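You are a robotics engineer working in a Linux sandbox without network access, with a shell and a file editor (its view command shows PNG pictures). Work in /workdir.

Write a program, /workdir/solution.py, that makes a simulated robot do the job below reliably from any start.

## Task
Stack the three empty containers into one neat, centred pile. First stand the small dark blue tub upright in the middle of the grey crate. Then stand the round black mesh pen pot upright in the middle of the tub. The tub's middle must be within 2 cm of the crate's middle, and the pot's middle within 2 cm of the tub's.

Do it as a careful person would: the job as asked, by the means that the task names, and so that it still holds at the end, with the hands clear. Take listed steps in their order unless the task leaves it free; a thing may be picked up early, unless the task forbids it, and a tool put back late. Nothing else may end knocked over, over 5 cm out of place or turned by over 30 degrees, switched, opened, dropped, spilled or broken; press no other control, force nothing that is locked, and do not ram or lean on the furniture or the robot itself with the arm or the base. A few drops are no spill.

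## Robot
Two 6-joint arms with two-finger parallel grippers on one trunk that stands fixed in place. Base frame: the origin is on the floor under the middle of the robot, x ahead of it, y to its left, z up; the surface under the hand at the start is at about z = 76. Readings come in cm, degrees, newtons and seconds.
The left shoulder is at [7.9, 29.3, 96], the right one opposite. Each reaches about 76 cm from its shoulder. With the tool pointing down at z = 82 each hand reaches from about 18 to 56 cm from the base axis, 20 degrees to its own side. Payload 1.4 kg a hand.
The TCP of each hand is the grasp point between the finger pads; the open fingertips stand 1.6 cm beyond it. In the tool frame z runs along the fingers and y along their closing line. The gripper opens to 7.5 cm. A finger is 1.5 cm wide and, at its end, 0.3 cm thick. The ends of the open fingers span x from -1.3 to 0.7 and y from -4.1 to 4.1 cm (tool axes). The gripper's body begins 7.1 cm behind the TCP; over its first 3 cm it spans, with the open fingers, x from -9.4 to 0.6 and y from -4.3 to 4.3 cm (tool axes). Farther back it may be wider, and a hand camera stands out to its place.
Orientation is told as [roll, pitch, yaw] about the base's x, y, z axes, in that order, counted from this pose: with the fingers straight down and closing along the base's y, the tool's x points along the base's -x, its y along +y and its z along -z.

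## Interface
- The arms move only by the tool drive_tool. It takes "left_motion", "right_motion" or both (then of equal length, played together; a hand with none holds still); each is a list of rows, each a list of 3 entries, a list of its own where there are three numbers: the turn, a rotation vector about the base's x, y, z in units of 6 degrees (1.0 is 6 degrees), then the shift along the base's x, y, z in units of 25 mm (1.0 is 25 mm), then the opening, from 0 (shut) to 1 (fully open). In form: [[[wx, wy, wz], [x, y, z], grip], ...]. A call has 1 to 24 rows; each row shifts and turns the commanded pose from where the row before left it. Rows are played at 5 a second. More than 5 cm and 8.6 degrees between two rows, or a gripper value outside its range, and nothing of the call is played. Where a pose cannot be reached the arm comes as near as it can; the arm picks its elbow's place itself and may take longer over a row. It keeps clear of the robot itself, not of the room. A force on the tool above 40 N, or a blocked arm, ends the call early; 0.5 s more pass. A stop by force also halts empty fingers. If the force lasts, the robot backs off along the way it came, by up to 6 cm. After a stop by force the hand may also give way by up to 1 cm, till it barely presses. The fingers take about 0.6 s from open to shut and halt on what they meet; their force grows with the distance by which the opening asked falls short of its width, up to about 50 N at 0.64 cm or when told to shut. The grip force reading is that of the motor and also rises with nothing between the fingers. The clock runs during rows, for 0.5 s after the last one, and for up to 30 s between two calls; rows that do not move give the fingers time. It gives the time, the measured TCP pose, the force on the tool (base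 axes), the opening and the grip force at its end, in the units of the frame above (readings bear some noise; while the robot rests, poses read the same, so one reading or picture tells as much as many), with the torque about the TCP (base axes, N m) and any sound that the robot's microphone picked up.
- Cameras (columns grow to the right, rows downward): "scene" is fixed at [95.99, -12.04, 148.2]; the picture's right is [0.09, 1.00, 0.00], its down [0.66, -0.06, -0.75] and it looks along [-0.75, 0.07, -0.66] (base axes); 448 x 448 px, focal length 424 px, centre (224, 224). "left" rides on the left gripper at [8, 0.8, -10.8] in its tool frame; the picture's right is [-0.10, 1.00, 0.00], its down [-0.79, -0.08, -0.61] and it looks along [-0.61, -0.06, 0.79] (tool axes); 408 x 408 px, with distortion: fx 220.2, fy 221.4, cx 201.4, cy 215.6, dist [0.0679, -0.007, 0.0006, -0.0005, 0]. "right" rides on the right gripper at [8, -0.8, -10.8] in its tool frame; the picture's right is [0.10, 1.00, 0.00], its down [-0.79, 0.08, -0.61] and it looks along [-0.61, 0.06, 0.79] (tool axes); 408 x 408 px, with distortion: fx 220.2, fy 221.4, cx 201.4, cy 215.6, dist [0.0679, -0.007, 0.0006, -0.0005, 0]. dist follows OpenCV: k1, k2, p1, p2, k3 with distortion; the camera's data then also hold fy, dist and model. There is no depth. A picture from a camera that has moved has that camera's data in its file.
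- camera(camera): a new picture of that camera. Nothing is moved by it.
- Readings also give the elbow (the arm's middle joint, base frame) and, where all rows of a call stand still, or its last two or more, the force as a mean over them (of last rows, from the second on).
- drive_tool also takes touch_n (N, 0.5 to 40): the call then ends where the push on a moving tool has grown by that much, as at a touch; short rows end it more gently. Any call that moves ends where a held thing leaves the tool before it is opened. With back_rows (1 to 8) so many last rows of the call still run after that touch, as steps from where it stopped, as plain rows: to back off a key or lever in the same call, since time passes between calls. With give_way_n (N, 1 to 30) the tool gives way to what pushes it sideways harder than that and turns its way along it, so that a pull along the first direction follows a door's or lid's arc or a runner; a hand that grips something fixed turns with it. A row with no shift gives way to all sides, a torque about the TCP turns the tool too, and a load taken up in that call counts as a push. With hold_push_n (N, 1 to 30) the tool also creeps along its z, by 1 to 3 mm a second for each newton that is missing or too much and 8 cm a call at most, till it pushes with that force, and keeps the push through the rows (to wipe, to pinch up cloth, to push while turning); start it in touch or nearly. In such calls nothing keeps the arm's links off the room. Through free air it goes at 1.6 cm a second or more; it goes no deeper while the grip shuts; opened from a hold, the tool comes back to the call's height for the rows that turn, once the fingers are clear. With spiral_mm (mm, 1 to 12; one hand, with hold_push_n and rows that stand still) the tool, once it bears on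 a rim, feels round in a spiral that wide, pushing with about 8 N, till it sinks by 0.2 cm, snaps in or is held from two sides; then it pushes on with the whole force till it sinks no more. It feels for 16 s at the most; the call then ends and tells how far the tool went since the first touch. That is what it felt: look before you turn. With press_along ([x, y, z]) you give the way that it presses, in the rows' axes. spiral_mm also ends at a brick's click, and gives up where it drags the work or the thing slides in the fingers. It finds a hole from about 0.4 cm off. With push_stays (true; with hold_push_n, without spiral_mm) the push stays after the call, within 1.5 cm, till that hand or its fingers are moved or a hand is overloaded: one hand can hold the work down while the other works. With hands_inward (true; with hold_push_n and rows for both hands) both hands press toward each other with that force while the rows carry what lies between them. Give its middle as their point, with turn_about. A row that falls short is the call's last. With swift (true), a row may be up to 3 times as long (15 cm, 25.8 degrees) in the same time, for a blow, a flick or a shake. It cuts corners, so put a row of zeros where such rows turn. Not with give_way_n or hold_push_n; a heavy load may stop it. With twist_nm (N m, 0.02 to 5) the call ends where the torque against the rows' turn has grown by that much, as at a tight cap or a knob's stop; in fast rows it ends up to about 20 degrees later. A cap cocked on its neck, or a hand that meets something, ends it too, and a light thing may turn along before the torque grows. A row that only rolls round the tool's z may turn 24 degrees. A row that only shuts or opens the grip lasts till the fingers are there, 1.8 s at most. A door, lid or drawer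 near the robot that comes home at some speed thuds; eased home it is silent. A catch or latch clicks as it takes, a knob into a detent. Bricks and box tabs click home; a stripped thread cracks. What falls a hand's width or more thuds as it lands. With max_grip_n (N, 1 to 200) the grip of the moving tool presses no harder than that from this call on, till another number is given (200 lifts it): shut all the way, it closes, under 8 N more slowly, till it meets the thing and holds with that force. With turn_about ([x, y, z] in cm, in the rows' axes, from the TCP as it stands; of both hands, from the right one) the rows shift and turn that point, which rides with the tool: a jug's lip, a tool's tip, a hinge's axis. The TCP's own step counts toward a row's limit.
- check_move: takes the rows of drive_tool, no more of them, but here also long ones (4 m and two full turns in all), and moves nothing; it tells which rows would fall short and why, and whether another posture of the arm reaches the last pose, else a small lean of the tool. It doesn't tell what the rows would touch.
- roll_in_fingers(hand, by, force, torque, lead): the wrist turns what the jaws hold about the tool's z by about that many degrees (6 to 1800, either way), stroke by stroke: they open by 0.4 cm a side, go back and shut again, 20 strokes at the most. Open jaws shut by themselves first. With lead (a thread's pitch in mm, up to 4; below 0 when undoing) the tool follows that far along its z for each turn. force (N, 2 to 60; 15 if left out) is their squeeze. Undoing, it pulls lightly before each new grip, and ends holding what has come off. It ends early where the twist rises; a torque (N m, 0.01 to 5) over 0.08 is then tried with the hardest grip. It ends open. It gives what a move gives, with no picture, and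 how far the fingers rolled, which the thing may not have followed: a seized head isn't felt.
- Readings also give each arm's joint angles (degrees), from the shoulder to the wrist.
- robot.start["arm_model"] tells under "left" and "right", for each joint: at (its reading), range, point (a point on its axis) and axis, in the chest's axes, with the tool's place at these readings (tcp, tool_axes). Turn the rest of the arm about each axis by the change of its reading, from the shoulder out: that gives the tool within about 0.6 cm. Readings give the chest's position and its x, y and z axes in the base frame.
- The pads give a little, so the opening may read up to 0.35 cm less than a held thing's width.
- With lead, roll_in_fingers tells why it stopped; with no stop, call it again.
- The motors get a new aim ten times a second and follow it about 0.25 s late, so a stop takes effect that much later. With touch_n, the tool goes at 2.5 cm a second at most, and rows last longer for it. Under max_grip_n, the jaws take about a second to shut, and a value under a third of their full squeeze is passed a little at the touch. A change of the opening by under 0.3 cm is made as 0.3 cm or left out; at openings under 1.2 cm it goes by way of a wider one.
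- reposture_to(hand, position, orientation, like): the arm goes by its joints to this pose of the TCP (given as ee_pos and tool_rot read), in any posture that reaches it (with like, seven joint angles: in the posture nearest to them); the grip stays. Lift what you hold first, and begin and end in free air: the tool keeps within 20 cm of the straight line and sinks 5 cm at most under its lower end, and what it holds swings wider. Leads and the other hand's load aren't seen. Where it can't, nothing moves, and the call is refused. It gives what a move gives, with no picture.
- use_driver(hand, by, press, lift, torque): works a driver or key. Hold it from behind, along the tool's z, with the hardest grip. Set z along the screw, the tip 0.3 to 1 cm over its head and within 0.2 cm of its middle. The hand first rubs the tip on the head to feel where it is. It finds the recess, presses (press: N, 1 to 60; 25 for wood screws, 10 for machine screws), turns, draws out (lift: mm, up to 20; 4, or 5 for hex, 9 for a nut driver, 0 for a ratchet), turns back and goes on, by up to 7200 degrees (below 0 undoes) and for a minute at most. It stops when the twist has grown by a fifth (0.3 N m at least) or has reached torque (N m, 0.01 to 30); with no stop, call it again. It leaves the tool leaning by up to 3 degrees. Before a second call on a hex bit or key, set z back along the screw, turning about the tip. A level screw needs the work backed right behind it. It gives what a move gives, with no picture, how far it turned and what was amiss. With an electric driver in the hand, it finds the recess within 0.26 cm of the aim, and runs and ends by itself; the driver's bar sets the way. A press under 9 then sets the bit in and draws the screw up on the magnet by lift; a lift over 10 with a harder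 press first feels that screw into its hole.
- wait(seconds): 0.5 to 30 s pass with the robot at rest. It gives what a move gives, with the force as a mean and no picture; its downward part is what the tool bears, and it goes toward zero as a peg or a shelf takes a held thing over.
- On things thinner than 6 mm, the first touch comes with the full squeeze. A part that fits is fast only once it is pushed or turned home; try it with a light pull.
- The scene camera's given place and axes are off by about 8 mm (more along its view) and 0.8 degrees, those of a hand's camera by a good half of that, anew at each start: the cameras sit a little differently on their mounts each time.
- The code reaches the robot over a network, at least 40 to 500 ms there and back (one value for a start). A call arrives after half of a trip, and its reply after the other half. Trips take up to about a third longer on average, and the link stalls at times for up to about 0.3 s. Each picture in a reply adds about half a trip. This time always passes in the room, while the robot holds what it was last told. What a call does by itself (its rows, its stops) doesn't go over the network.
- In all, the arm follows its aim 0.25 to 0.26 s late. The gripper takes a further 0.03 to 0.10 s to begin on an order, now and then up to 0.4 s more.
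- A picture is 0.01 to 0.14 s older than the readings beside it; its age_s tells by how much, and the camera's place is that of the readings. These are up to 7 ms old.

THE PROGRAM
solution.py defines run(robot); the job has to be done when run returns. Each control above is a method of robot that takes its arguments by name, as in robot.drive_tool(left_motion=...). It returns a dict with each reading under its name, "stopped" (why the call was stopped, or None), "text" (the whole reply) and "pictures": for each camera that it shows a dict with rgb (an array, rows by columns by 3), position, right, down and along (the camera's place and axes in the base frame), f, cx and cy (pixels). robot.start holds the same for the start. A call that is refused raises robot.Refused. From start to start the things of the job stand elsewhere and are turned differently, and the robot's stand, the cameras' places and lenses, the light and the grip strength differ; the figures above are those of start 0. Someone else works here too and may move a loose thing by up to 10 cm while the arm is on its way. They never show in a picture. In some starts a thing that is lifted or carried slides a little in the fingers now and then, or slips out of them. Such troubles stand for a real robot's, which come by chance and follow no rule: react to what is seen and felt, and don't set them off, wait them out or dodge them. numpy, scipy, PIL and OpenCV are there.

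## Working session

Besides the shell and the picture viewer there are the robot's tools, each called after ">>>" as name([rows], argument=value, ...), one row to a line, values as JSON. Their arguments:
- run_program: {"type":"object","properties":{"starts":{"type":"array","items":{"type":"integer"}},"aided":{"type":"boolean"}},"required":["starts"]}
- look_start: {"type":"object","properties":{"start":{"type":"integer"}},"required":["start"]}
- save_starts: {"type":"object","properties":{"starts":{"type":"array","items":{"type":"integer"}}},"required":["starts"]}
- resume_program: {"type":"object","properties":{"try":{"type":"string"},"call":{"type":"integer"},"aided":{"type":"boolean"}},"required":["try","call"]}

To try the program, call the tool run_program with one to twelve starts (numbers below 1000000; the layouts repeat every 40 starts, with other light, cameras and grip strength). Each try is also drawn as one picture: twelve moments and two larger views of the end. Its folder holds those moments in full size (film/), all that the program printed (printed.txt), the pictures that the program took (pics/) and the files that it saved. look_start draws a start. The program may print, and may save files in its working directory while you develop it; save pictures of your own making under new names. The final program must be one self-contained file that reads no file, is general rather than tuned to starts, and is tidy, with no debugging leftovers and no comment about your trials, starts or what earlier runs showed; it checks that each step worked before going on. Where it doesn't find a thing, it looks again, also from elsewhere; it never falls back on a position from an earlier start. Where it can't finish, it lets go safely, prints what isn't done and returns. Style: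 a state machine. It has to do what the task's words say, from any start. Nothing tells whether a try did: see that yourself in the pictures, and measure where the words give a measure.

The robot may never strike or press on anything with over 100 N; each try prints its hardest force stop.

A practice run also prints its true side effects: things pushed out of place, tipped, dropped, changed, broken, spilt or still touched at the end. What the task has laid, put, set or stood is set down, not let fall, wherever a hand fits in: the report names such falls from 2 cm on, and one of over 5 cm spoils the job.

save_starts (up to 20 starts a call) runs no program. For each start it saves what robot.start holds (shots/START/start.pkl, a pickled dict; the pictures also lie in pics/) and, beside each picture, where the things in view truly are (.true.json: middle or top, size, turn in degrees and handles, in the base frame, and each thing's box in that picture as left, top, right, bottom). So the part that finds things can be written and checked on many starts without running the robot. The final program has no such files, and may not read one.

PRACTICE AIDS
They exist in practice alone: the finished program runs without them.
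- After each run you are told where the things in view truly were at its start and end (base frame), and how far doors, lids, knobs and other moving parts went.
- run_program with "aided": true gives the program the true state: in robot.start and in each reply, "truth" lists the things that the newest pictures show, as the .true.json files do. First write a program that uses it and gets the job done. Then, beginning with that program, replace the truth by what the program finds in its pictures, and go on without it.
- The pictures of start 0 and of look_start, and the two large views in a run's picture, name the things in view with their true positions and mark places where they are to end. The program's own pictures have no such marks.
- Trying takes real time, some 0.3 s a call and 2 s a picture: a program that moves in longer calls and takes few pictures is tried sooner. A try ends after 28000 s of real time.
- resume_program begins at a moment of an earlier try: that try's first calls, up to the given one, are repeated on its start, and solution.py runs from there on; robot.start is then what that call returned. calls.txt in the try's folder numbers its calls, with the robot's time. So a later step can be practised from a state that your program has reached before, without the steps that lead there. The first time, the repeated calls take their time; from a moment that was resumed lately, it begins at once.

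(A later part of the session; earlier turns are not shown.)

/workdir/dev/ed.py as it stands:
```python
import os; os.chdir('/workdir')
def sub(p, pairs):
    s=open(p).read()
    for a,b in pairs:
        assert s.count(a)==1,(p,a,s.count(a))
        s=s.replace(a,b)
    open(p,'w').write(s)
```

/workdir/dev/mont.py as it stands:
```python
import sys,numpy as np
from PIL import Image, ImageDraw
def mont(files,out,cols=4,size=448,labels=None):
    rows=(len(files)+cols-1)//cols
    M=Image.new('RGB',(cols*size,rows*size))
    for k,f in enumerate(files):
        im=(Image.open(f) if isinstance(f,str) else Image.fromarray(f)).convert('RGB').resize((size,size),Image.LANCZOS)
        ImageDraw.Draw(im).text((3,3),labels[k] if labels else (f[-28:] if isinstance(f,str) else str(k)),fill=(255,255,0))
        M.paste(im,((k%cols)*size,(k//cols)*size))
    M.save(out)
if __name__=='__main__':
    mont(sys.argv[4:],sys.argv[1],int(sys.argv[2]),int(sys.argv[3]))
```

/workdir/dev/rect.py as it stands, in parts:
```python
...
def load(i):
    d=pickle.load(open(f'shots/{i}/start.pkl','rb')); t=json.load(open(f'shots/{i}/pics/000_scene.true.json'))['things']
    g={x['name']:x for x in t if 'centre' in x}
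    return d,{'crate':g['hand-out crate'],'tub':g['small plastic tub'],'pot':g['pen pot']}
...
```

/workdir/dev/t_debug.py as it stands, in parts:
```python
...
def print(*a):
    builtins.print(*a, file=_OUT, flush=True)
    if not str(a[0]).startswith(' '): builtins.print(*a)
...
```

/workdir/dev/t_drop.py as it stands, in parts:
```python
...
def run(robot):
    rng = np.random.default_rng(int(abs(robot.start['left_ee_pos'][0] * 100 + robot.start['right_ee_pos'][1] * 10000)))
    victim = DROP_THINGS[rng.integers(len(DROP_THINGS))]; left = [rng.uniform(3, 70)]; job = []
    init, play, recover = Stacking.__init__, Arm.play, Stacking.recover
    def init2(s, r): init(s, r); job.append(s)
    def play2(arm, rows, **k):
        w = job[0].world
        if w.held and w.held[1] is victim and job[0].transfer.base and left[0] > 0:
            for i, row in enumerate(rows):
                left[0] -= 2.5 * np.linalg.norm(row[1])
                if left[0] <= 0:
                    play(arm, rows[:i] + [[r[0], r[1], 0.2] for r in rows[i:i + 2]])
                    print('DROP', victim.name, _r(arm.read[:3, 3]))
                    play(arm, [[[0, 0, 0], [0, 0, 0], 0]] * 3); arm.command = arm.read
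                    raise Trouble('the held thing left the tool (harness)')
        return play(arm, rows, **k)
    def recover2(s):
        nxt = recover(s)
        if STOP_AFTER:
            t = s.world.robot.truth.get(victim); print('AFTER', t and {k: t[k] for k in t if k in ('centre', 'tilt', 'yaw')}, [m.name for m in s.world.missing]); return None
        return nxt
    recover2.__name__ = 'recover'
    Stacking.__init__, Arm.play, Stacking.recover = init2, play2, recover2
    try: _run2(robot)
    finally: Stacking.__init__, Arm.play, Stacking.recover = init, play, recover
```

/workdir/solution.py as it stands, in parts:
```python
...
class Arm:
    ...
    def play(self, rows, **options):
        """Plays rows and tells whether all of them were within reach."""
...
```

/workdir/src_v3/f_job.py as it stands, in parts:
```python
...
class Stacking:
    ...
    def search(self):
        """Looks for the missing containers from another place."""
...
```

>>> run_program(starts=[200,201,202,203,204,205,206,207,208,209,210,211], aided=true)

```text
start 200: the program ran to its end; ended at 134 s after 67 calls; force stops 0; side effects: pens is still touched; picture: runs/017_start200/film.png
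truly, at the start (base frame, cm): small plastic tub middle [39.0, 24.0, 80.5], turned 0.0 degrees; crate top [42.0, -7.0, 77.2], turned -90.0 degrees; pen pot middle [33.0, -37.0, 80.9], turned -90.0 degrees; small plastic tub top [39.0, 24.0, 76.3], turned 0.0 degrees; hand-out crate middle [42.0, -7.0, 84.5], turned -90.0 degrees; packing card middle [45.0, -46.0, 76.0], turned -86.0 degrees
truly, at the end (base frame, cm): small plastic tub middle [41.9, -7.0, 81.7], turned 0.0 degrees; crate top [42.0, -7.0, 77.2], turned -90.0 degrees; pen pot middle [42.1, -7.1, 82.5], turned -84.0 degrees; small plastic tub top [41.9, -7.0, 77.5], turned 0.0 degrees; hand-out crate middle [42.0, -7.0, 84.5], turned -90.0 degrees; packing card middle [45.0, -46.0, 76.0], turned -86.0 degrees
DROP pot [38.5, -7.2, 84.8]
set_down: the held thing left the tool (harness)
AFTER {'centre': [41.9, -7.3, 83.6], 'yaw': -88.0, 'tilt': 2} []

start 201: the program ran to its end; ended at 135 s after 77 calls; force stops 0; side effects: pens was dropped, not set down; pen pot was let fall 10 cm into its place; picture: runs/017_start201/film.png
truly, at the start (base frame, cm): small plastic tub middle [39.0, 29.0, 80.5], turned 0.0 degrees; crate top [42.0, -2.0, 77.2], turned -90.0 degrees; pen pot middle [33.0, -32.0, 80.9], turned -90.0 degrees; small plastic tub top [39.0, 29.0, 76.3], turned 0.0 degrees; hand-out crate middle [42.0, -2.0, 84.5], turned -90.0 degrees; packing card middle [45.0, -41.0, 76.0], turned -86.0 degrees
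truly, at the end (base frame, cm): small plastic tub middle [41.7, -2.4, 81.7], turned -90.0 degrees; crate top [42.0, -2.0, 77.2], turned -90.0 degrees; pen pot middle [38.8, -15.6, 90.5], turned -105.0 degrees; small plastic tub top [41.7, -2.4, 77.5], turned -90.0 degrees; hand-out crate middle [42.0, -2.0, 84.5], turned -90.0 degrees; packing card middle [45.0, -41.0, 76.0], turned -86.0 degrees
DROP pot [41.2, -14.4, 102.5]
carry: the held thing left the tool (harness)
AFTER {'centre': [38.8, -15.6, 90.5], 'yaw': -105.0, 'tilt': 24} ['pot']

start 202: the program ran to its end; ended at 189 s after 96 calls; force stops 0; side effects: pens was dropped, not set down; pen pot was let fall 12 cm into its place; picture: runs/017_start202/film.png
truly, at the start (base frame, cm): small plastic tub middle [49.0, 29.0, 80.5], turned 0.0 degrees; crate top [52.0, -2.0, 77.2], turned -90.0 degrees; pen pot middle [43.0, -32.0, 80.9], turned -90.0 degrees; small plastic tub top [49.0, 29.0, 76.3], turned 0.0 degrees; hand-out crate middle [52.0, -2.0, 84.5], turned -90.0 degrees; wet wipe pack middle [38.4, 78.8, 78.5], turned -40.0 degrees; travel wipe sachet middle [40.3, 83.8, 81.5], turned -78.0 degrees; packing card middle [55.0, -41.0, 76.0], turned -86.0 degrees
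truly, at the end (base frame, cm): small plastic tub middle [52.7, -1.7, 81.7], turned -91.0 degrees; crate top [52.0, -2.0, 77.2], turned -90.0 degrees; pen pot middle [52.9, -1.6, 82.4], turned -52.0 degrees; small plastic tub top [52.7, -1.7, 77.5], turned -91.0 degrees; hand-out crate middle [52.0, -2.0, 84.5], turned -90.0 degrees
DROP pot [52.9, -6.5, 97.8]
carry: the held thing left the tool (harness)
AFTER {'centre': [52.9, -1.6, 82.4], 'yaw': -52.0, 'tilt': 0} []

start 203: the program ran to its end; ended at 172 s after 96 calls; force stops 0; side effects: pens tipped; pens was dropped, not set down; pen pot was let fall 22 cm into its place; picture: runs/017_start203/film.png
truly, at the start (base frame, cm): small plastic tub middle [44.0, 24.0, 80.5], turned 0.0 degrees; pen pot middle [38.0, -37.0, 80.9], turned -90.0 degrees; small plastic tub top [44.0, 24.0, 76.3], turned 0.0 degrees; hand-out crate middle [47.0, -7.0, 84.5], turned -90.0 degrees; wet wipe pack middle [33.4, 73.8, 78.5], turned -40.0 degrees; packing card middle [50.0, -46.0, 76.0], turned -86.0 degrees; travel wipe sachet middle [35.3, 78.8, 81.5], turned -78.0 degrees; wet wipe pack middle [50.2, 75.9, 83.6], turned -7.0 degrees; wet wipe pack middle [41.4, 80.9, 78.5], turned -37.0 degrees
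truly, at the end (base frame, cm): small plastic tub middle [47.0, -7.3, 81.7], turned -90.0 degrees; crate top [47.0, -7.0, 77.2], turned -90.0 degrees; pen pot middle [56.8, -40.8, 80.0], turned -92.0 degrees; small plastic tub top [47.0, -7.3, 77.5], turned -90.0 degrees; hand-out crate middle [47.0, -7.0, 84.5], turned -90.0 degrees; packing card middle [50.1, -46.2, 76.0], turned -87.0 degrees
DROP pot [42.8, -33.0, 107.0]
carry: the held thing left the tool (harness)
AFTER {'centre': [56.8, -40.8, 80.0], 'yaw': -92.0, 'tilt': 90} ['pot']

start 204: the program ran to its end; ended at 82 s after 39 calls; force stops 0; side effects: none; picture: runs/017_start204/film.png
truly, at the start (base frame, cm): small plastic tub middle [44.0, 34.0, 80.5], turned 0.0 degrees; pen pot middle [38.0, -27.0, 80.9], turned -90.0 degrees; small plastic tub top [44.0, 34.0, 76.3], turned 0.0 degrees; hand-out crate middle [47.0, 3.0, 84.5], turned -90.0 degrees; wet wipe pack middle [33.4, 83.8, 78.5], turned -40.0 degrees; travel wipe sachet middle [35.3, 88.8, 81.5], turned -78.0 degrees; packing card middle [50.0, -36.0, 76.0], turned -86.0 degrees; wet wipe pack middle [50.2, 85.9, 83.6], turned -7.0 degrees; wet wipe pack middle [41.4, 90.9, 78.5], turned -37.0 degrees; wet wipe pack middle [60.8, 81.2, 78.5], turned -4.0 degrees
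truly, at the end (base frame, cm): small plastic tub middle [49.0, 6.4, 81.7], turned -82.0 degrees; crate top [47.0, 3.0, 77.2], turned -90.0 degrees; pen pot middle [38.0, -27.0, 80.9], turned -90.0 degrees; small plastic tub top [49.0, 6.4, 77.5], turned -82.0 degrees; hand-out crate middle [47.0, 3.0, 84.5], turned -90.0 degrees; packing card middle [50.0, -36.0, 76.0], turned -86.0 degrees; rubber stamp middle [44.0, -55.0, 79.9], turned -80.0 degrees
carry: the left arm stopped in row 8 (left hand): the held thing left the tool; the commanded pose is now the measured one
AFTER {'centre': [38.0, -27.0, 80.9], 'yaw': -90.0, 'tilt': 0} []

start 205: the program ran to its end; ended at 160 s after 100 calls; force stops 0; side effects: pens was dropped, not set down; pen pot was let fall 11 cm into its place; picture: runs/017_start205/film.png
truly, at the start (base frame, cm): small plastic tub middle [49.0, 24.0, 80.5], turned 0.0 degrees; crate top [52.0, -7.0, 77.2], turned -90.0 degrees; pen pot middle [43.0, -37.0, 80.9], turned -90.0 degrees; small plastic tub top [49.0, 24.0, 76.3], turned 0.0 degrees; wet wipe pack middle [38.4, 73.8, 78.5], turned -40.0 degrees; travel wipe sachet middle [40.3, 78.8, 81.5], turned -78.0 degrees; hand-out crate middle [52.0, -7.0, 84.5], turned -90.0 degrees; wet wipe pack middle [55.2, 75.9, 83.6], turned -7.0 degrees; wet wipe pack middle [46.4, 80.9, 78.5], turned -37.0 degrees; wet wipe pack middle [65.8, 71.2, 78.5], turned -4.0 degrees; wet wipe pack middle [64.2, 81.5, 87.6], turned -88.0 degrees; wet wipe pack middle [54.7, 89.8, 83.4], turned -165.0 degrees
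truly, at the end (base frame, cm): small plastic tub middle [51.7, -6.9, 81.7], turned -91.0 degrees; crate top [52.0, -7.0, 77.2], turned -90.0 degrees; pen pot middle [47.4, -21.2, 90.4], turned -83.0 degrees; small plastic tub top [51.7, -6.9, 77.5], turned -91.0 degrees; hand-out crate middle [52.0, -7.0, 84.5], turned -90.0 degrees; packing card middle [55.0, -46.0, 76.0], turned -86.0 degrees
DROP pot [49.8, -21.9, 104.8]
carry: the held thing left the tool (harness)
AFTER {'centre': [47.4, -21.2, 90.4], 'yaw': -83.0, 'tilt': 16} ['pot']

start 206: the program ran to its end; ended at 160 s after 97 calls; force stops 0; side effects: pens was dropped, not set down; pen pot was let fall 13 cm into its place; picture: runs/017_start206/film.png
truly, at the start (base frame, cm): small plastic tub middle [44.0, 29.0, 80.5], turned 0.0 degrees; crate top [47.0, -2.0, 77.2], turned -90.0 degrees; pen pot middle [38.0, -32.0, 80.9], turned -90.0 degrees; small plastic tub top [44.0, 29.0, 76.3], turned 0.0 degrees; hand-out crate middle [47.0, -2.0, 84.5], turned -90.0 degrees; wet wipe pack middle [33.4, 78.8, 78.5], turned -40.0 degrees; travel wipe sachet middle [35.3, 83.8, 81.5], turned -78.0 degrees; wet wipe pack middle [50.2, 80.9, 83.6], turned -7.0 degrees; wet wipe pack middle [41.4, 85.9, 78.5], turned -37.0 degrees; wet wipe pack middle [60.8, 76.2, 78.5], turned -4.0 degrees; packing card middle [50.0, -41.0, 76.0], turned -86.0 degrees; wet wipe pack middle [59.2, 86.5, 87.6], turned -88.0 degrees; wet wipe pack middle [49.7, 94.8, 83.4], turned -165.0 degrees
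truly, at the end (base frame, cm): small plastic tub middle [47.0, -2.0, 81.7], turned -90.0 degrees; crate top [47.0, -2.0, 77.2], turned -90.0 degrees; pen pot middle [47.1, -1.5, 82.4], turned -75.0 degrees; small plastic tub top [47.0, -2.0, 77.5], turned -90.0 degrees; hand-out crate middle [47.0, -2.0, 84.5], turned -90.0 degrees; packing card middle [50.0, -41.0, 76.0], turned -86.0 degrees
DROP pot [48.6, -7.5, 98.1]
carry: the held thing left the tool (harness)
AFTER {'centre': [47.1, -1.5, 82.4], 'yaw': -75.0, 'tilt': 0} []

start 207: the program ran to its end; ended at 133 s after 66 calls; force stops 0; side effects: pens was dropped, not set down; pen pot was let fall 8 cm into its place; picture: runs/017_start207/film.png
truly, at the start (base frame, cm): small plastic tub middle [39.0, 24.0, 80.5], turned 0.0 degrees; crate top [42.0, -7.0, 77.2], turned -90.0 degrees; pen pot middle [33.0, -37.0, 80.9], turned -90.0 degrees; small plastic tub top [39.0, 24.0, 76.3], turned 0.0 degrees; hand-out crate middle [42.0, -7.0, 84.5], turned -90.0 degrees; packing card middle [45.0, -46.0, 76.0], turned -86.0 degrees
truly, at the end (base frame, cm): small plastic tub middle [41.9, -7.0, 81.7], turned 0.0 degrees; crate top [42.0, -7.0, 77.2], turned -90.0 degrees; pen pot middle [37.9, -37.1, 80.9], turned -102.0 degrees; small plastic tub top [41.9, -7.0, 77.5], turned 0.0 degrees; packing card middle [45.0, -46.0, 76.0], turned -86.0 degrees; hand-out crate middle [42.0, -7.0, 84.5], turned -90.0 degrees; rubber stamp middle [39.0, -65.0, 79.9], turned -80.0 degrees
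DROP pot [30.5, -33.6, 96.5]
carry: the held thing left the tool (harness)
AFTER {'centre': [37.9, -37.1, 80.9], 'yaw': -102.0, 'tilt': 0} []

start 208: the program ran to its end; ended at 163 s after 96 calls; force stops 0; side effects: pens was dropped, not set down; picture: runs/017_start208/film.png
truly, at the start (base frame, cm): small plastic tub middle [49.0, 24.0, 80.5], turned 0.0 degrees; pen pot middle [43.0, -37.0, 80.9], turned -90.0 degrees; small plastic tub top [49.0, 24.0, 76.3], turned 0.0 degrees; wet wipe pack middle [38.4, 73.8, 78.5], turned -40.0 degrees; hand-out crate middle [52.0, -7.0, 84.5], turned -90.0 degrees; travel wipe sachet middle [40.3, 78.8, 81.5], turned -78.0 degrees; wet wipe pack middle [55.2, 75.9, 83.6], turned -7.0 degrees; wet wipe pack middle [46.4, 80.9, 78.5], turned -37.0 degrees; wet wipe pack middle [65.8, 71.2, 78.5], turned -4.0 degrees; wet wipe pack middle [64.2, 81.5, 87.6], turned -88.0 degrees; wet wipe pack middle [54.7, 89.8, 83.4], turned -165.0 degrees; wet wipe pack middle [51.4, 90.6, 78.5], turned -33.0 degrees
truly, at the end (base frame, cm): small plastic tub middle [52.1, -7.1, 81.7], turned -91.0 degrees; crate top [52.0, -7.0, 77.2], turned -90.0 degrees; pen pot middle [46.4, -37.2, 80.9], turned -79.0 degrees; small plastic tub top [52.1, -7.1, 77.5], turned -91.0 degrees; hand-out crate middle [52.0, -7.0, 84.5], turned -90.0 degrees; packing card middle [55.0, -46.0, 76.0], turned -86.0 degrees
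DROP pot [48.6, -28.5, 105.9]
carry: the held thing left the tool (harness)
AFTER {'centre': [46.4, -37.2, 80.9], 'yaw': -79.0, 'tilt': 0} []

start 209: the program ran to its end; ended at 178 s after 98 calls; force stops 0; side effects: pens was dropped, not set down; pen pot was let fall 22 cm into its place; picture: runs/017_start209/film.png
truly, at the start (base frame, cm): small plastic tub middle [49.0, 39.0, 80.5], turned 0.0 degrees; crate top [52.0, 8.0, 77.2], turned -90.0 degrees; pen pot middle [43.0, -22.0, 80.9], turned -90.0 degrees; small plastic tub top [49.0, 39.0, 76.3], turned 0.0 degrees; hand-out crate middle [52.0, 8.0, 84.5], turned -90.0 degrees; wet wipe pack middle [38.4, 88.8, 78.5], turned -40.0 degrees; travel wipe sachet middle [40.3, 93.8, 81.5], turned -78.0 degrees; wet wipe pack middle [46.4, 95.9, 78.5], turned -37.0 degrees; wet wipe pack middle [55.2, 90.9, 83.6], turned -7.0 degrees
truly, at the end (base frame, cm): small plastic tub middle [52.2, 8.1, 81.7], turned -89.0 degrees; crate top [52.0, 8.0, 77.2], turned -90.0 degrees; pen pot middle [43.0, -6.0, 82.1], turned -112.0 degrees; small plastic tub top [52.2, 8.1, 77.5], turned -89.0 degrees; hand-out crate middle [52.0, 8.0, 84.5], turned -90.0 degrees; packing card middle [55.0, -31.0, 76.0], turned -86.0 degrees
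truly, parts that move: kitchen scale tare button slides from 0 (shut) to 2 (open) mm: -0 at the start, -0 to -0 on the way, -0 at the end
DROP pot [50.4, -10.3, 106.1]
carry: the held thing left the tool (harness)
AFTER {'centre': [43.0, -6.0, 82.1], 'yaw': -112.0, 'tilt': 0} ['pot']

start 210: the program ran to its end; ended at 144 s after 74 calls; force stops 0; side effects: pens tipped; pens was dropped, not set down; pen pot was let fall 19 cm into its place; picture: runs/017_start210/film.png
truly, at the start (base frame, cm): small plastic tub middle [39.0, 24.0, 80.5], turned 0.0 degrees; crate top [42.0, -7.0, 77.2], turned -90.0 degrees; pen pot middle [33.0, -37.0, 80.9], turned -90.0 degrees; small plastic tub top [39.0, 24.0, 76.3], turned 0.0 degrees; hand-out crate middle [42.0, -7.0, 84.5], turned -90.0 degrees; packing card middle [45.0, -46.0, 76.0], turned -86.0 degrees
truly, at the end (base frame, cm): small plastic tub middle [42.2, -8.0, 81.7], turned -91.0 degrees; crate top [42.0, -7.0, 77.2], turned -90.0 degrees; pen pot middle [41.6, -11.4, 81.5], turned -6.0 degrees; small plastic tub top [42.2, -8.0, 77.5], turned -91.0 degrees; hand-out crate middle [42.0, -7.0, 84.5], turned -90.0 degrees; packing card middle [45.0, -46.0, 76.0], turned -86.0 degrees
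DROP pot [42.4, -17.7, 102.0]
carry: the held thing left the tool (harness)
AFTER {'centre': [41.6, -11.4, 81.5], 'yaw': -6.0, 'tilt': 90} ['pot']

start 211: the program ran to its end; ended at 139 s after 71 calls; force stops 0; side effects: pen pot was let fall 3 cm into its place; picture: runs/017_start211/film.png
truly, at the start (base frame, cm): small plastic tub middle [44.0, 39.0, 80.5], turned 0.0 degrees; pen pot middle [38.0, -22.0, 80.9], turned -90.0 degrees; small plastic tub top [44.0, 39.0, 76.3], turned 0.0 degrees; hand-out crate middle [47.0, 8.0, 84.5], turned -90.0 degrees; packing card middle [50.0, -31.0, 76.0], turned -86.0 degrees
truly, at the end (base frame, cm): small plastic tub middle [46.6, 7.9, 81.7], turned -90.0 degrees; crate top [47.0, 8.0, 77.2], turned -90.0 degrees; pen pot middle [38.2, -23.0, 80.9], turned -89.0 degrees; small plastic tub top [46.6, 7.9, 77.5], turned -90.0 degrees; packing card middle [50.0, -31.0, 76.0], turned -86.0 degrees; hand-out crate middle [47.0, 8.0, 84.5], turned -90.0 degrees; rubber stamp middle [44.0, -50.0, 79.9], turned -80.0 degrees
truly, parts that move: kitchen scale tare button slides from 0 (shut) to 2 (open) mm: -0 at the start, -0 to -0 on the way, -0 at the end
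DROP pot [39.4, -24.7, 92.2]
carry: the held thing left the tool (harness)
AFTER {'centre': [38.2, -23.0, 80.9], 'yaw': -89.0, 'tilt': 0} []
```

```bash
cd /workdir && sed -i 's/^DROP_THINGS = .*/DROP_THINGS = (TUB,)/' dev/t_drop.py && cat src/*.py dev/t_debug.py dev/t_drop.py > solution.py; python3 dev/mont.py pics/m.png 4 400 $(for s in 201 205 209 210; do ls runs/017_start$s/look*recover*; done)
```

```text
(no output)
```

>>> run_program(starts=[212,213,214,215,216,217,218,219,220,221,222,223], aided=true)

```text
start 212: the program ran to its end; ended at 110 s after 59 calls; force stops 0; side effects: tub tipped; tub was dropped, not set down; picture: runs/018_start212/film.png
truly, at the start (base frame, cm): small plastic tub middle [44.0, 24.0, 80.5], turned 0.0 degrees; crate top [47.0, -7.0, 77.2], turned -90.0 degrees; pen pot middle [38.0, -37.0, 80.9], turned -90.0 degrees; small plastic tub top [44.0, 24.0, 76.3], turned 0.0 degrees; wet wipe pack middle [33.4, 73.8, 78.5], turned -40.0 degrees; travel wipe sachet middle [35.3, 78.8, 81.5], turned -78.0 degrees; hand-out crate middle [47.0, -7.0, 84.5], turned -90.0 degrees; wet wipe pack middle [50.2, 75.9, 83.6], turned -7.0 degrees; wet wipe pack middle [41.4, 80.9, 78.5], turned -37.0 degrees; wet wipe pack middle [60.8, 71.2, 78.5], turned -4.0 degrees; wet wipe pack middle [59.2, 81.5, 87.6], turned -88.0 degrees; wet wipe pack middle [49.7, 89.8, 83.4], turned -165.0 degrees
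truly, at the end (base frame, cm): small plastic tub middle [56.5, 38.3, 80.5], turned 34.0 degrees; crate top [47.0, -7.0, 77.2], turned -90.0 degrees; pen pot middle [38.0, -37.0, 80.9], turned -90.0 degrees; hand-out crate middle [47.0, -7.0, 84.5], turned -90.0 degrees; packing card middle [50.0, -46.0, 76.0], turned -86.0 degrees
DROP tub [40.6, 6.7, 106.1]
carry: the held thing left the tool (harness)
AFTER {'centre': [56.5, 38.3, 80.5], 'yaw': 34.0, 'tilt': 180} ['tub']

start 213: the program ran to its end; ended at 62 s after 29 calls; force stops 0; side effects: none; picture: runs/018_start213/film.png
truly, at the start (base frame, cm): small plastic tub middle [39.0, 29.0, 80.5], turned 0.0 degrees; crate top [42.0, -2.0, 77.2], turned -90.0 degrees; pen pot middle [33.0, -32.0, 80.9], turned -90.0 degrees; small plastic tub top [39.0, 29.0, 76.3], turned 0.0 degrees; hand-out crate middle [42.0, -2.0, 84.5], turned -90.0 degrees; packing card middle [45.0, -41.0, 76.0], turned -86.0 degrees
truly, at the end (base frame, cm): small plastic tub middle [38.2, 29.0, 80.5], turned -1.0 degrees; crate top [42.0, -2.0, 77.2], turned -90.0 degrees; pen pot middle [33.0, -32.0, 80.9], turned -90.0 degrees; small plastic tub top [38.2, 29.0, 76.3], turned -1.0 degrees; packing card middle [45.0, -41.0, 76.0], turned -86.0 degrees; rubber stamp middle [39.0, -60.0, 79.9], turned -80.0 degrees; hand-out crate middle [42.0, -2.0, 84.5], turned -90.0 degrees
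DROP tub [39.3, 34.9, 88.6]
carry: the held thing left the tool (harness)
AFTER {'centre': [38.2, 29.0, 80.5], 'yaw': -1.0, 'tilt': 0} []

start 214: the program ran to its end; ended at 117 s after 58 calls; force stops 0; side effects: tub was dropped, not set down; small plastic tub was let fall 21 cm into its place; picture: runs/018_start214/film.png
truly, at the start (base frame, cm): small plastic tub middle [54.0, 24.0, 80.5], turned 0.0 degrees; crate top [57.0, -7.0, 77.2], turned -90.0 degrees; pen pot middle [48.0, -37.0, 80.9], turned -90.0 degrees; small plastic tub top [54.0, 24.0, 76.3], turned 0.0 degrees; hand-out crate middle [57.0, -7.0, 84.5], turned -90.0 degrees; wet wipe pack middle [43.4, 73.8, 78.5], turned -40.0 degrees; travel wipe sachet middle [45.3, 78.8, 81.5], turned -78.0 degrees; wet wipe pack middle [51.4, 80.9, 78.5], turned -37.0 degrees; wet wipe pack middle [60.2, 75.9, 83.6], turned -7.0 degrees; packing card middle [60.0, -46.0, 76.0], turned -86.0 degrees
truly, at the end (base frame, cm): small plastic tub middle [56.6, -0.1, 81.7], turned -58.0 degrees; crate top [57.0, -7.0, 77.2], turned -90.0 degrees; pen pot middle [48.0, -37.0, 80.9], turned -90.0 degrees; small plastic tub top [56.6, -0.1, 77.5], turned -58.0 degrees; hand-out crate middle [57.0, -7.0, 84.5], turned -90.0 degrees
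DROP tub [50.4, -5.4, 105.1]
carry: the held thing left the tool (harness)
AFTER {'centre': [56.6, -0.1, 81.7], 'yaw': -58.0, 'tilt': 0} []

start 215: the program ran to its end; ended at 117 s after 56 calls; force stops 0; side effects: tub was dropped, not set down; small plastic tub was let fall 17 cm into its place; picture: runs/018_start215/film.png
truly, at the start (base frame, cm): small plastic tub middle [44.0, 24.0, 80.5], turned 0.0 degrees; pen pot middle [38.0, -37.0, 80.9], turned -90.0 degrees; small plastic tub top [44.0, 24.0, 76.3], turned 0.0 degrees; hand-out crate middle [47.0, -7.0, 84.5], turned -90.0 degrees; wet wipe pack middle [33.4, 73.8, 78.5], turned -40.0 degrees; packing card middle [50.0, -46.0, 76.0], turned -86.0 degrees; travel wipe sachet middle [35.3, 78.8, 81.5], turned -78.0 degrees; wet wipe pack middle [50.2, 75.9, 83.6], turned -7.0 degrees; wet wipe pack middle [41.4, 80.9, 78.5], turned -37.0 degrees
truly, at the end (base frame, cm): small plastic tub middle [46.4, 20.5, 80.5], turned -3.0 degrees; crate top [47.0, -7.1, 77.2], turned -90.0 degrees; pen pot middle [38.0, -37.0, 80.9], turned -90.0 degrees; small plastic tub top [46.4, 20.5, 76.3], turned -3.0 degrees; hand-out crate middle [47.0, -7.1, 84.5], turned -90.0 degrees; packing card middle [50.0, -46.0, 76.0], turned -86.0 degrees
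DROP tub [41.2, 10.5, 105.4]
carry: the held thing left the tool (harness)
AFTER {'centre': [46.4, 20.5, 80.5], 'yaw': -3.0, 'tilt': 0} []

start 216: the program ran to its end; ended at 72 s after 29 calls; force stops 0; side effects: tub was dropped, not set down; small plastic tub was let fall 21 cm into its place; picture: runs/018_start216/film.png
truly, at the start (base frame, cm): small plastic tub middle [39.0, 29.0, 80.5], turned 0.0 degrees; crate top [42.0, -2.0, 77.2], turned -90.0 degrees; pen pot middle [33.0, -32.0, 80.9], turned -90.0 degrees; small plastic tub top [39.0, 29.0, 76.3], turned 0.0 degrees; hand-out crate middle [42.0, -2.0, 84.5], turned -90.0 degrees; wet wipe pack middle [28.4, 78.8, 78.5], turned -40.0 degrees; wet wipe pack middle [45.2, 80.9, 83.6], turned -7.0 degrees; wet wipe pack middle [36.4, 85.9, 78.5], turned -37.0 degrees; packing card middle [45.0, -41.0, 76.0], turned -86.0 degrees
truly, at the end (base frame, cm): small plastic tub middle [41.7, 6.4, 81.7], turned -27.0 degrees; crate top [42.0, -2.0, 77.2], turned -90.0 degrees; pen pot middle [33.0, -32.0, 80.9], turned -90.0 degrees; small plastic tub top [41.7, 6.4, 77.5], turned -27.0 degrees; hand-out crate middle [42.0, -2.0, 84.5], turned -90.0 degrees; packing card middle [45.0, -41.0, 76.0], turned -86.0 degrees; rubber stamp middle [39.0, -60.0, 79.9], turned -80.0 degrees
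DROP tub [46.5, 9.6, 104.0]
carry: the held thing left the tool (harness)
AFTER {'centre': [41.7, 6.4, 81.7], 'yaw': -27.0, 'tilt': 0} []

start 217: the program ran to its end; ended at 63 s after 29 calls; force stops 0; side effects: tub was dropped, not set down; small plastic tub was let fall 9 cm into its place; picture: runs/018_start217/film.png
truly, at the start (base frame, cm): small plastic tub middle [44.0, 34.0, 80.5], turned 0.0 degrees; crate top [47.0, 3.0, 77.2], turned -90.0 degrees; pen pot middle [38.0, -27.0, 80.9], turned -90.0 degrees; small plastic tub top [44.0, 34.0, 76.3], turned 0.0 degrees; hand-out crate middle [47.0, 3.0, 84.5], turned -90.0 degrees; wet wipe pack middle [33.4, 83.8, 78.5], turned -40.0 degrees; packing card middle [50.0, -36.0, 76.0], turned -86.0 degrees
truly, at the end (base frame, cm): small plastic tub middle [43.2, 33.2, 80.5], turned -1.0 degrees; crate top [47.0, 3.0, 77.2], turned -90.0 degrees; pen pot middle [38.0, -27.0, 80.9], turned -90.0 degrees; small plastic tub top [43.2, 33.2, 76.3], turned -1.0 degrees; packing card middle [50.0, -36.0, 76.0], turned -86.0 degrees; hand-out crate middle [47.0, 3.0, 84.5], turned -90.0 degrees; rubber stamp middle [44.0, -55.0, 79.9], turned -80.0 degrees
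DROP tub [46.2, 39.0, 97.4]
carry: the held thing left the tool (harness)
AFTER {'centre': [43.2, 33.2, 80.5], 'yaw': -1.0, 'tilt': 0} []

start 218: the program ran to its end; ended at 76 s after 30 calls; force stops 0; side effects: tub is still touched; picture: runs/018_start218/film.png
truly, at the start (base frame, cm): small plastic tub middle [39.0, 29.0, 80.5], turned 0.0 degrees; crate top [42.0, -2.0, 77.2], turned -90.0 degrees; pen pot middle [33.0, -32.0, 80.9], turned -90.0 degrees; small plastic tub top [39.0, 29.0, 76.3], turned 0.0 degrees; hand-out crate middle [42.0, -2.0, 84.5], turned -90.0 degrees; packing card middle [45.0, -41.0, 76.0], turned -86.0 degrees
truly, at the end (base frame, cm): small plastic tub middle [41.5, -1.5, 82.1], turned -91.0 degrees; crate top [42.0, -2.0, 77.2], turned -90.0 degrees; pen pot middle [33.0, -32.0, 80.9], turned -90.0 degrees; hand-out crate middle [42.0, -2.0, 84.5], turned -90.0 degrees; packing card middle [45.0, -41.0, 76.0], turned -86.0 degrees; rubber stamp middle [39.0, -60.0, 79.9], turned -80.0 degrees; kitchen scale middle [87.0, -15.0, 76.9], turned -90.0 degrees; filled-in packing slip middle [62.5, -42.0, 76.2], its own corners [[59.5, -35.3, 76.0], [57.9, -47.8, 76.0], [65.5, -48.8, 76.0], [67.0, -36.2, 76.0]], 100% lying open
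DROP tub [47.8, -3.2, 84.3]
align: the held thing left the tool (harness)
AFTER {'centre': [42.4, -1.5, 84.7], 'yaw': -90.0, 'tilt': 2} []

start 219: the program ran to its end; ended at 96 s after 58 calls; force stops 0; side effects: tub tipped; tub was dropped, not set down; small plastic tub was let fall 20 cm into its place; picture: runs/018_start219/film.png
truly, at the start (base frame, cm): small plastic tub middle [44.0, 19.0, 80.5], turned 0.0 degrees; crate top [47.0, -12.0, 77.2], turned -90.0 degrees; pen pot middle [38.0, -42.0, 80.9], turned -90.0 degrees; hand-out crate middle [47.0, -12.0, 84.5], turned -90.0 degrees; wet wipe pack middle [33.4, 68.8, 78.5], turned -40.0 degrees; travel wipe sachet middle [35.3, 73.8, 81.5], turned -78.0 degrees; wet wipe pack middle [50.2, 70.9, 83.6], turned -7.0 degrees; wet wipe pack middle [41.4, 75.9, 78.5], turned -37.0 degrees
truly, at the end (base frame, cm): small plastic tub middle [58.3, 36.4, 80.5], turned -14.0 degrees; crate top [47.0, -12.0, 77.2], turned -90.0 degrees; pen pot middle [38.0, -42.0, 80.9], turned -90.0 degrees; small plastic tub top [58.3, 36.4, 84.8], turned -14.0 degrees; hand-out crate middle [47.0, -12.0, 84.5], turned -90.0 degrees; packing card middle [50.0, -51.0, 76.0], turned -86.0 degrees
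DROP tub [40.6, 2.7, 106.7]
carry: the held thing left the tool (harness)
AFTER {'centre': [58.3, 36.4, 80.5], 'yaw': -14.0, 'tilt': 180} []

start 220: the program ran to its end; ended at 120 s after 66 calls; force stops 0; side effects: none; picture: runs/018_start220/film.png
truly, at the start (base frame, cm): small plastic tub middle [49.0, 24.0, 80.5], turned 0.0 degrees; pen pot middle [43.0, -37.0, 80.9], turned -90.0 degrees; small plastic tub top [49.0, 24.0, 76.3], turned 0.0 degrees; hand-out crate middle [52.0, -7.0, 84.5], turned -90.0 degrees; wet wipe pack middle [38.4, 73.8, 78.5], turned -40.0 degrees; travel wipe sachet middle [40.3, 78.8, 81.5], turned -78.0 degrees; wet wipe pack middle [55.2, 75.9, 83.6], turned -7.0 degrees; wet wipe pack middle [46.4, 80.9, 78.5], turned -37.0 degrees; wet wipe pack middle [65.8, 71.2, 78.5], turned -4.0 degrees; wet wipe pack middle [64.2, 81.5, 87.6], turned -88.0 degrees; packing card middle [55.0, -46.0, 76.0], turned -86.0 degrees
truly, at the end (base frame, cm): small plastic tub middle [53.3, -2.6, 81.7], turned -82.0 degrees; pen pot middle [43.0, -37.0, 80.9], turned -90.0 degrees; small plastic tub top [53.3, -2.6, 77.5], turned -82.0 degrees; hand-out crate middle [52.0, -7.0, 84.5], turned -90.0 degrees; packing card middle [55.0, -46.0, 76.0], turned -86.0 degrees
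carry: the left arm stopped in row 7 (left hand): the held thing left the tool; the commanded pose is now the measured one
AFTER {'centre': [53.3, -2.6, 81.7], 'yaw': -82.0, 'tilt': 0} []

start 221: the program ran to its end; ended at 100 s after 59 calls; force stops 0; side effects: small plastic tub was let fall 4 cm into its place; picture: runs/018_start221/film.png
truly, at the start (base frame, cm): small plastic tub middle [49.0, 29.0, 80.5], turned 0.0 degrees; pen pot middle [43.0, -32.0, 80.9], turned -90.0 degrees; small plastic tub top [49.0, 29.0, 76.3], turned 0.0 degrees; hand-out crate middle [52.0, -2.0, 84.5], turned -90.0 degrees; wet wipe pack middle [38.4, 78.8, 78.5], turned -40.0 degrees; travel wipe sachet middle [40.3, 83.8, 81.5], turned -78.0 degrees; wet wipe pack middle [55.2, 80.9, 83.6], turned -7.0 degrees; wet wipe pack middle [46.4, 85.9, 78.5], turned -37.0 degrees; packing card middle [55.0, -41.0, 76.0], turned -86.0 degrees; wet wipe pack middle [65.8, 76.2, 78.5], turned -4.0 degrees
truly, at the end (base frame, cm): small plastic tub middle [47.5, 31.3, 80.5], turned -6.0 degrees; crate top [52.0, -2.0, 77.2], turned -90.0 degrees; pen pot middle [43.0, -32.0, 80.9], turned -90.0 degrees; small plastic tub top [47.5, 31.3, 76.3], turned -6.0 degrees; hand-out crate middle [52.0, -2.0, 84.5], turned -90.0 degrees; packing card middle [55.0, -41.0, 76.0], turned -86.0 degrees; rubber stamp middle [49.0, -60.0, 79.9], turned -80.0 degrees
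DROP tub [47.7, 23.4, 92.5]
carry: the held thing left the tool (harness)
AFTER {'centre': [47.5, 31.3, 80.5], 'yaw': -6.0, 'tilt': 0} []

start 222: the program ran to its end; ended at 117 s after 62 calls; force stops 0; side effects: tub was dropped, not set down; small plastic tub was let fall 19 cm into its place; picture: runs/018_start222/film.png
truly, at the start (base frame, cm): small plastic tub middle [54.0, 29.0, 80.5], turned 0.0 degrees; crate top [57.0, -2.0, 77.2], turned -90.0 degrees; pen pot middle [48.0, -32.0, 80.9], turned -90.0 degrees; small plastic tub top [54.0, 29.0, 76.3], turned 0.0 degrees; hand-out crate middle [57.0, -2.0, 84.5], turned -90.0 degrees; wet wipe pack middle [43.4, 78.8, 78.5], turned -40.0 degrees
truly, at the end (base frame, cm): small plastic tub middle [60.0, 27.3, 80.5], turned 6.0 degrees; crate top [57.0, -2.0, 77.2], turned -90.0 degrees; pen pot middle [48.0, -32.0, 80.9], turned -90.0 degrees; small plastic tub top [60.0, 27.3, 76.3], turned 6.0 degrees; hand-out crate middle [57.0, -2.0, 84.5], turned -90.0 degrees
DROP tub [54.9, 14.1, 105.6]
carry: the held thing left the tool (harness)
AFTER {'centre': [60.0, 27.3, 80.5], 'yaw': 6.0, 'tilt': 0} []

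start 223: the program ran to its end; ended at 71 s after 30 calls; force stops 0; side effects: tub was dropped, not set down; small plastic tub was let fall 20 cm into its place; picture: runs/018_start223/film.png
truly, at the start (base frame, cm): small plastic tub middle [39.0, 34.0, 80.5], turned 0.0 degrees; crate top [42.0, 3.0, 77.2], turned -90.0 degrees; pen pot middle [33.0, -27.0, 80.9], turned -90.0 degrees; small plastic tub top [39.0, 34.0, 76.3], turned 0.0 degrees; hand-out crate middle [42.0, 3.0, 84.5], turned -90.0 degrees; packing card middle [45.0, -36.0, 76.0], turned -86.0 degrees
truly, at the end (base frame, cm): small plastic tub middle [41.1, 31.9, 80.5], turned 4.0 degrees; crate top [42.0, 3.0, 77.2], turned -90.0 degrees; pen pot middle [33.0, -27.0, 80.9], turned -90.0 degrees; small plastic tub top [41.1, 31.9, 76.3], turned 4.0 degrees; packing card middle [45.0, -36.0, 76.0], turned -86.0 degrees; hand-out crate middle [42.0, 3.0, 84.5], turned -90.0 degrees; rubber stamp middle [39.0, -55.0, 79.9], turned -80.0 degrees
DROP tub [42.1, 34.9, 106.7]
carry: the held thing left the tool (harness)
AFTER {'centre': [41.1, 31.9, 80.5], 'yaw': 4.0, 'tilt': 0} []
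```

View /workdir/pics/m.png

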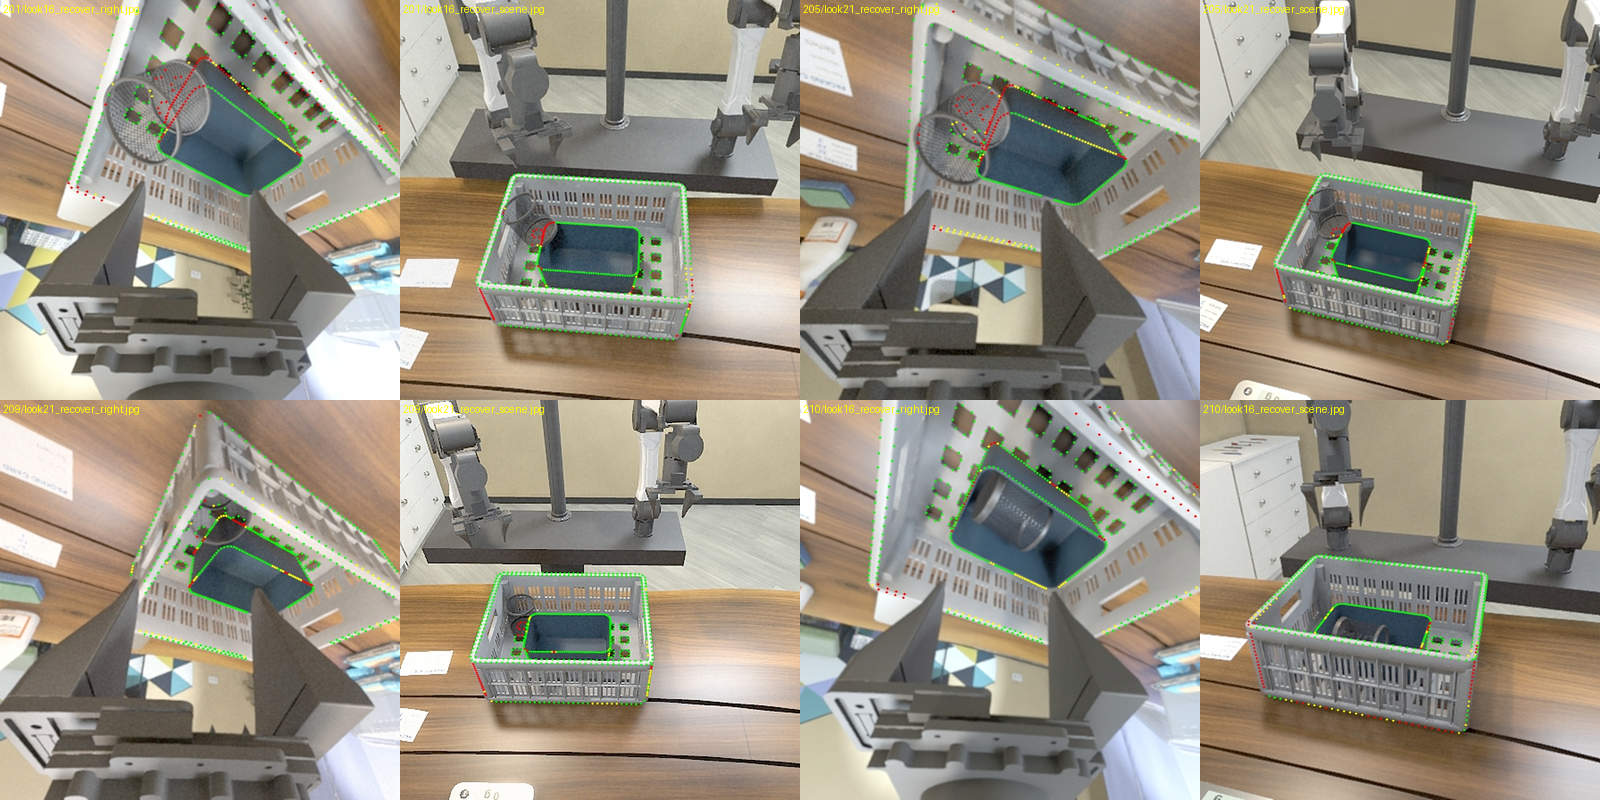

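```bash
cd /workdir && python3 - <<'E'
import pickle,glob,numpy as np,re
for f in sorted(glob.glob('runs/*/calls.txt')):
    d=f[:-10]
    try: T=open(d+'/dbg.txt').read()
    except: continue
    if not re.search(r'stopped in row.*left the tool',T): continue
    L=pickle.load(open(d+'/log.pkl','rb'))
    for i,(n,k,o) in enumerate(L):
        if n=='drive_tool' and o['stopped'] and 'left the tool' in o['stopped']:
            s='left' if 'left_motion' in k else 'right'
            j=max(q for q in range(i) if L[q][0]=='drive_tool' and L[q][1]['tag']=='grasp')
            prev=[L[q][2] for q in range(j,i) if L[q][0]=='drive_tool']
            print(d[5:],s,k['tag'],o['stopped'][8:18],'of',len(k[s+'_motion']),'from',prev[-1][s+'_ee_pos'],'to',o[s+'_ee_pos'],'grasp z',prev[0][s+'_ee_pos'][2],'held s',round(o['t']-prev[0]['t'],1),[x for x in o['text'].split('\n') if 'sound' in x or 'hear' in x])
E
```

```text
010_start108 left carry in row 7 ( of 16 from [38.65, 10.3, 102.99] to [37.72, 5.74, 100.04] grasp z 84.18 held s 16.5 ['heard: thud']
011_start114 right carry in row 8 ( of 24 from [41.5, -27.02, 87.29] to [42.84, -25.39, 100.27] grasp z 84.78 held s 8.2 ['heard: thud']
011_start119 right carry in row 24  of 24 from [40.31, -29.67, 87.45] to [46.79, -13.52, 108.18] grasp z 85.05 held s 9.3 []
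011_start30 right carry in row 7 ( of 24 from [34.64, -40.39, 87.9] to [36.32, -38.86, 98.14] grasp z 85.37 held s 6.5 ['heard: thud']
016_start150 left carry in row 7 ( of 10 from [37.79, -2.61, 102.44] to [36.82, -5.98, 93.75] grasp z 82.13 held s 18.9 []
017_start204 left carry in row 8 ( of 10 from [42.24, 7.3, 102.95] to [41.48, 4.51, 91.54] grasp z 82.77 held s 18.6 ['heard: thud']
018_start220 left carry in row 7 ( of 10 from [45.51, -3.06, 102.66] to [45.34, -5.72, 93.97] grasp z 83.05 held s 19.3 ['heard: thud']
```

```bash
cd /workdir && sed -i 's/^DROP_THINGS = .*/DROP_THINGS = (TUB, POT)/; s/^STOP_AFTER = .*/STOP_AFTER = False/' dev/t_drop.py && python3 - <<'E'
import sys; sys.path.insert(0,'dev')
from ed import sub
sub('dev/t_drop.py',[("left = [rng.uniform(3, 70)]","left = [rng.uniform(10, 20) if rng.random() < .35 else rng.uniform(44, 62)]"),
("play(arm, [[[0, 0, 0], [0, 0, 0], 0]] * 3); arm.command","play(arm, [[[0, 0, 0], [0, 0, 0], .2]] * 2); arm.opening = 0; arm.command")])
E
cat src/*.py dev/t_debug.py dev/t_drop.py > solution.py
```

```text
(no output)
```

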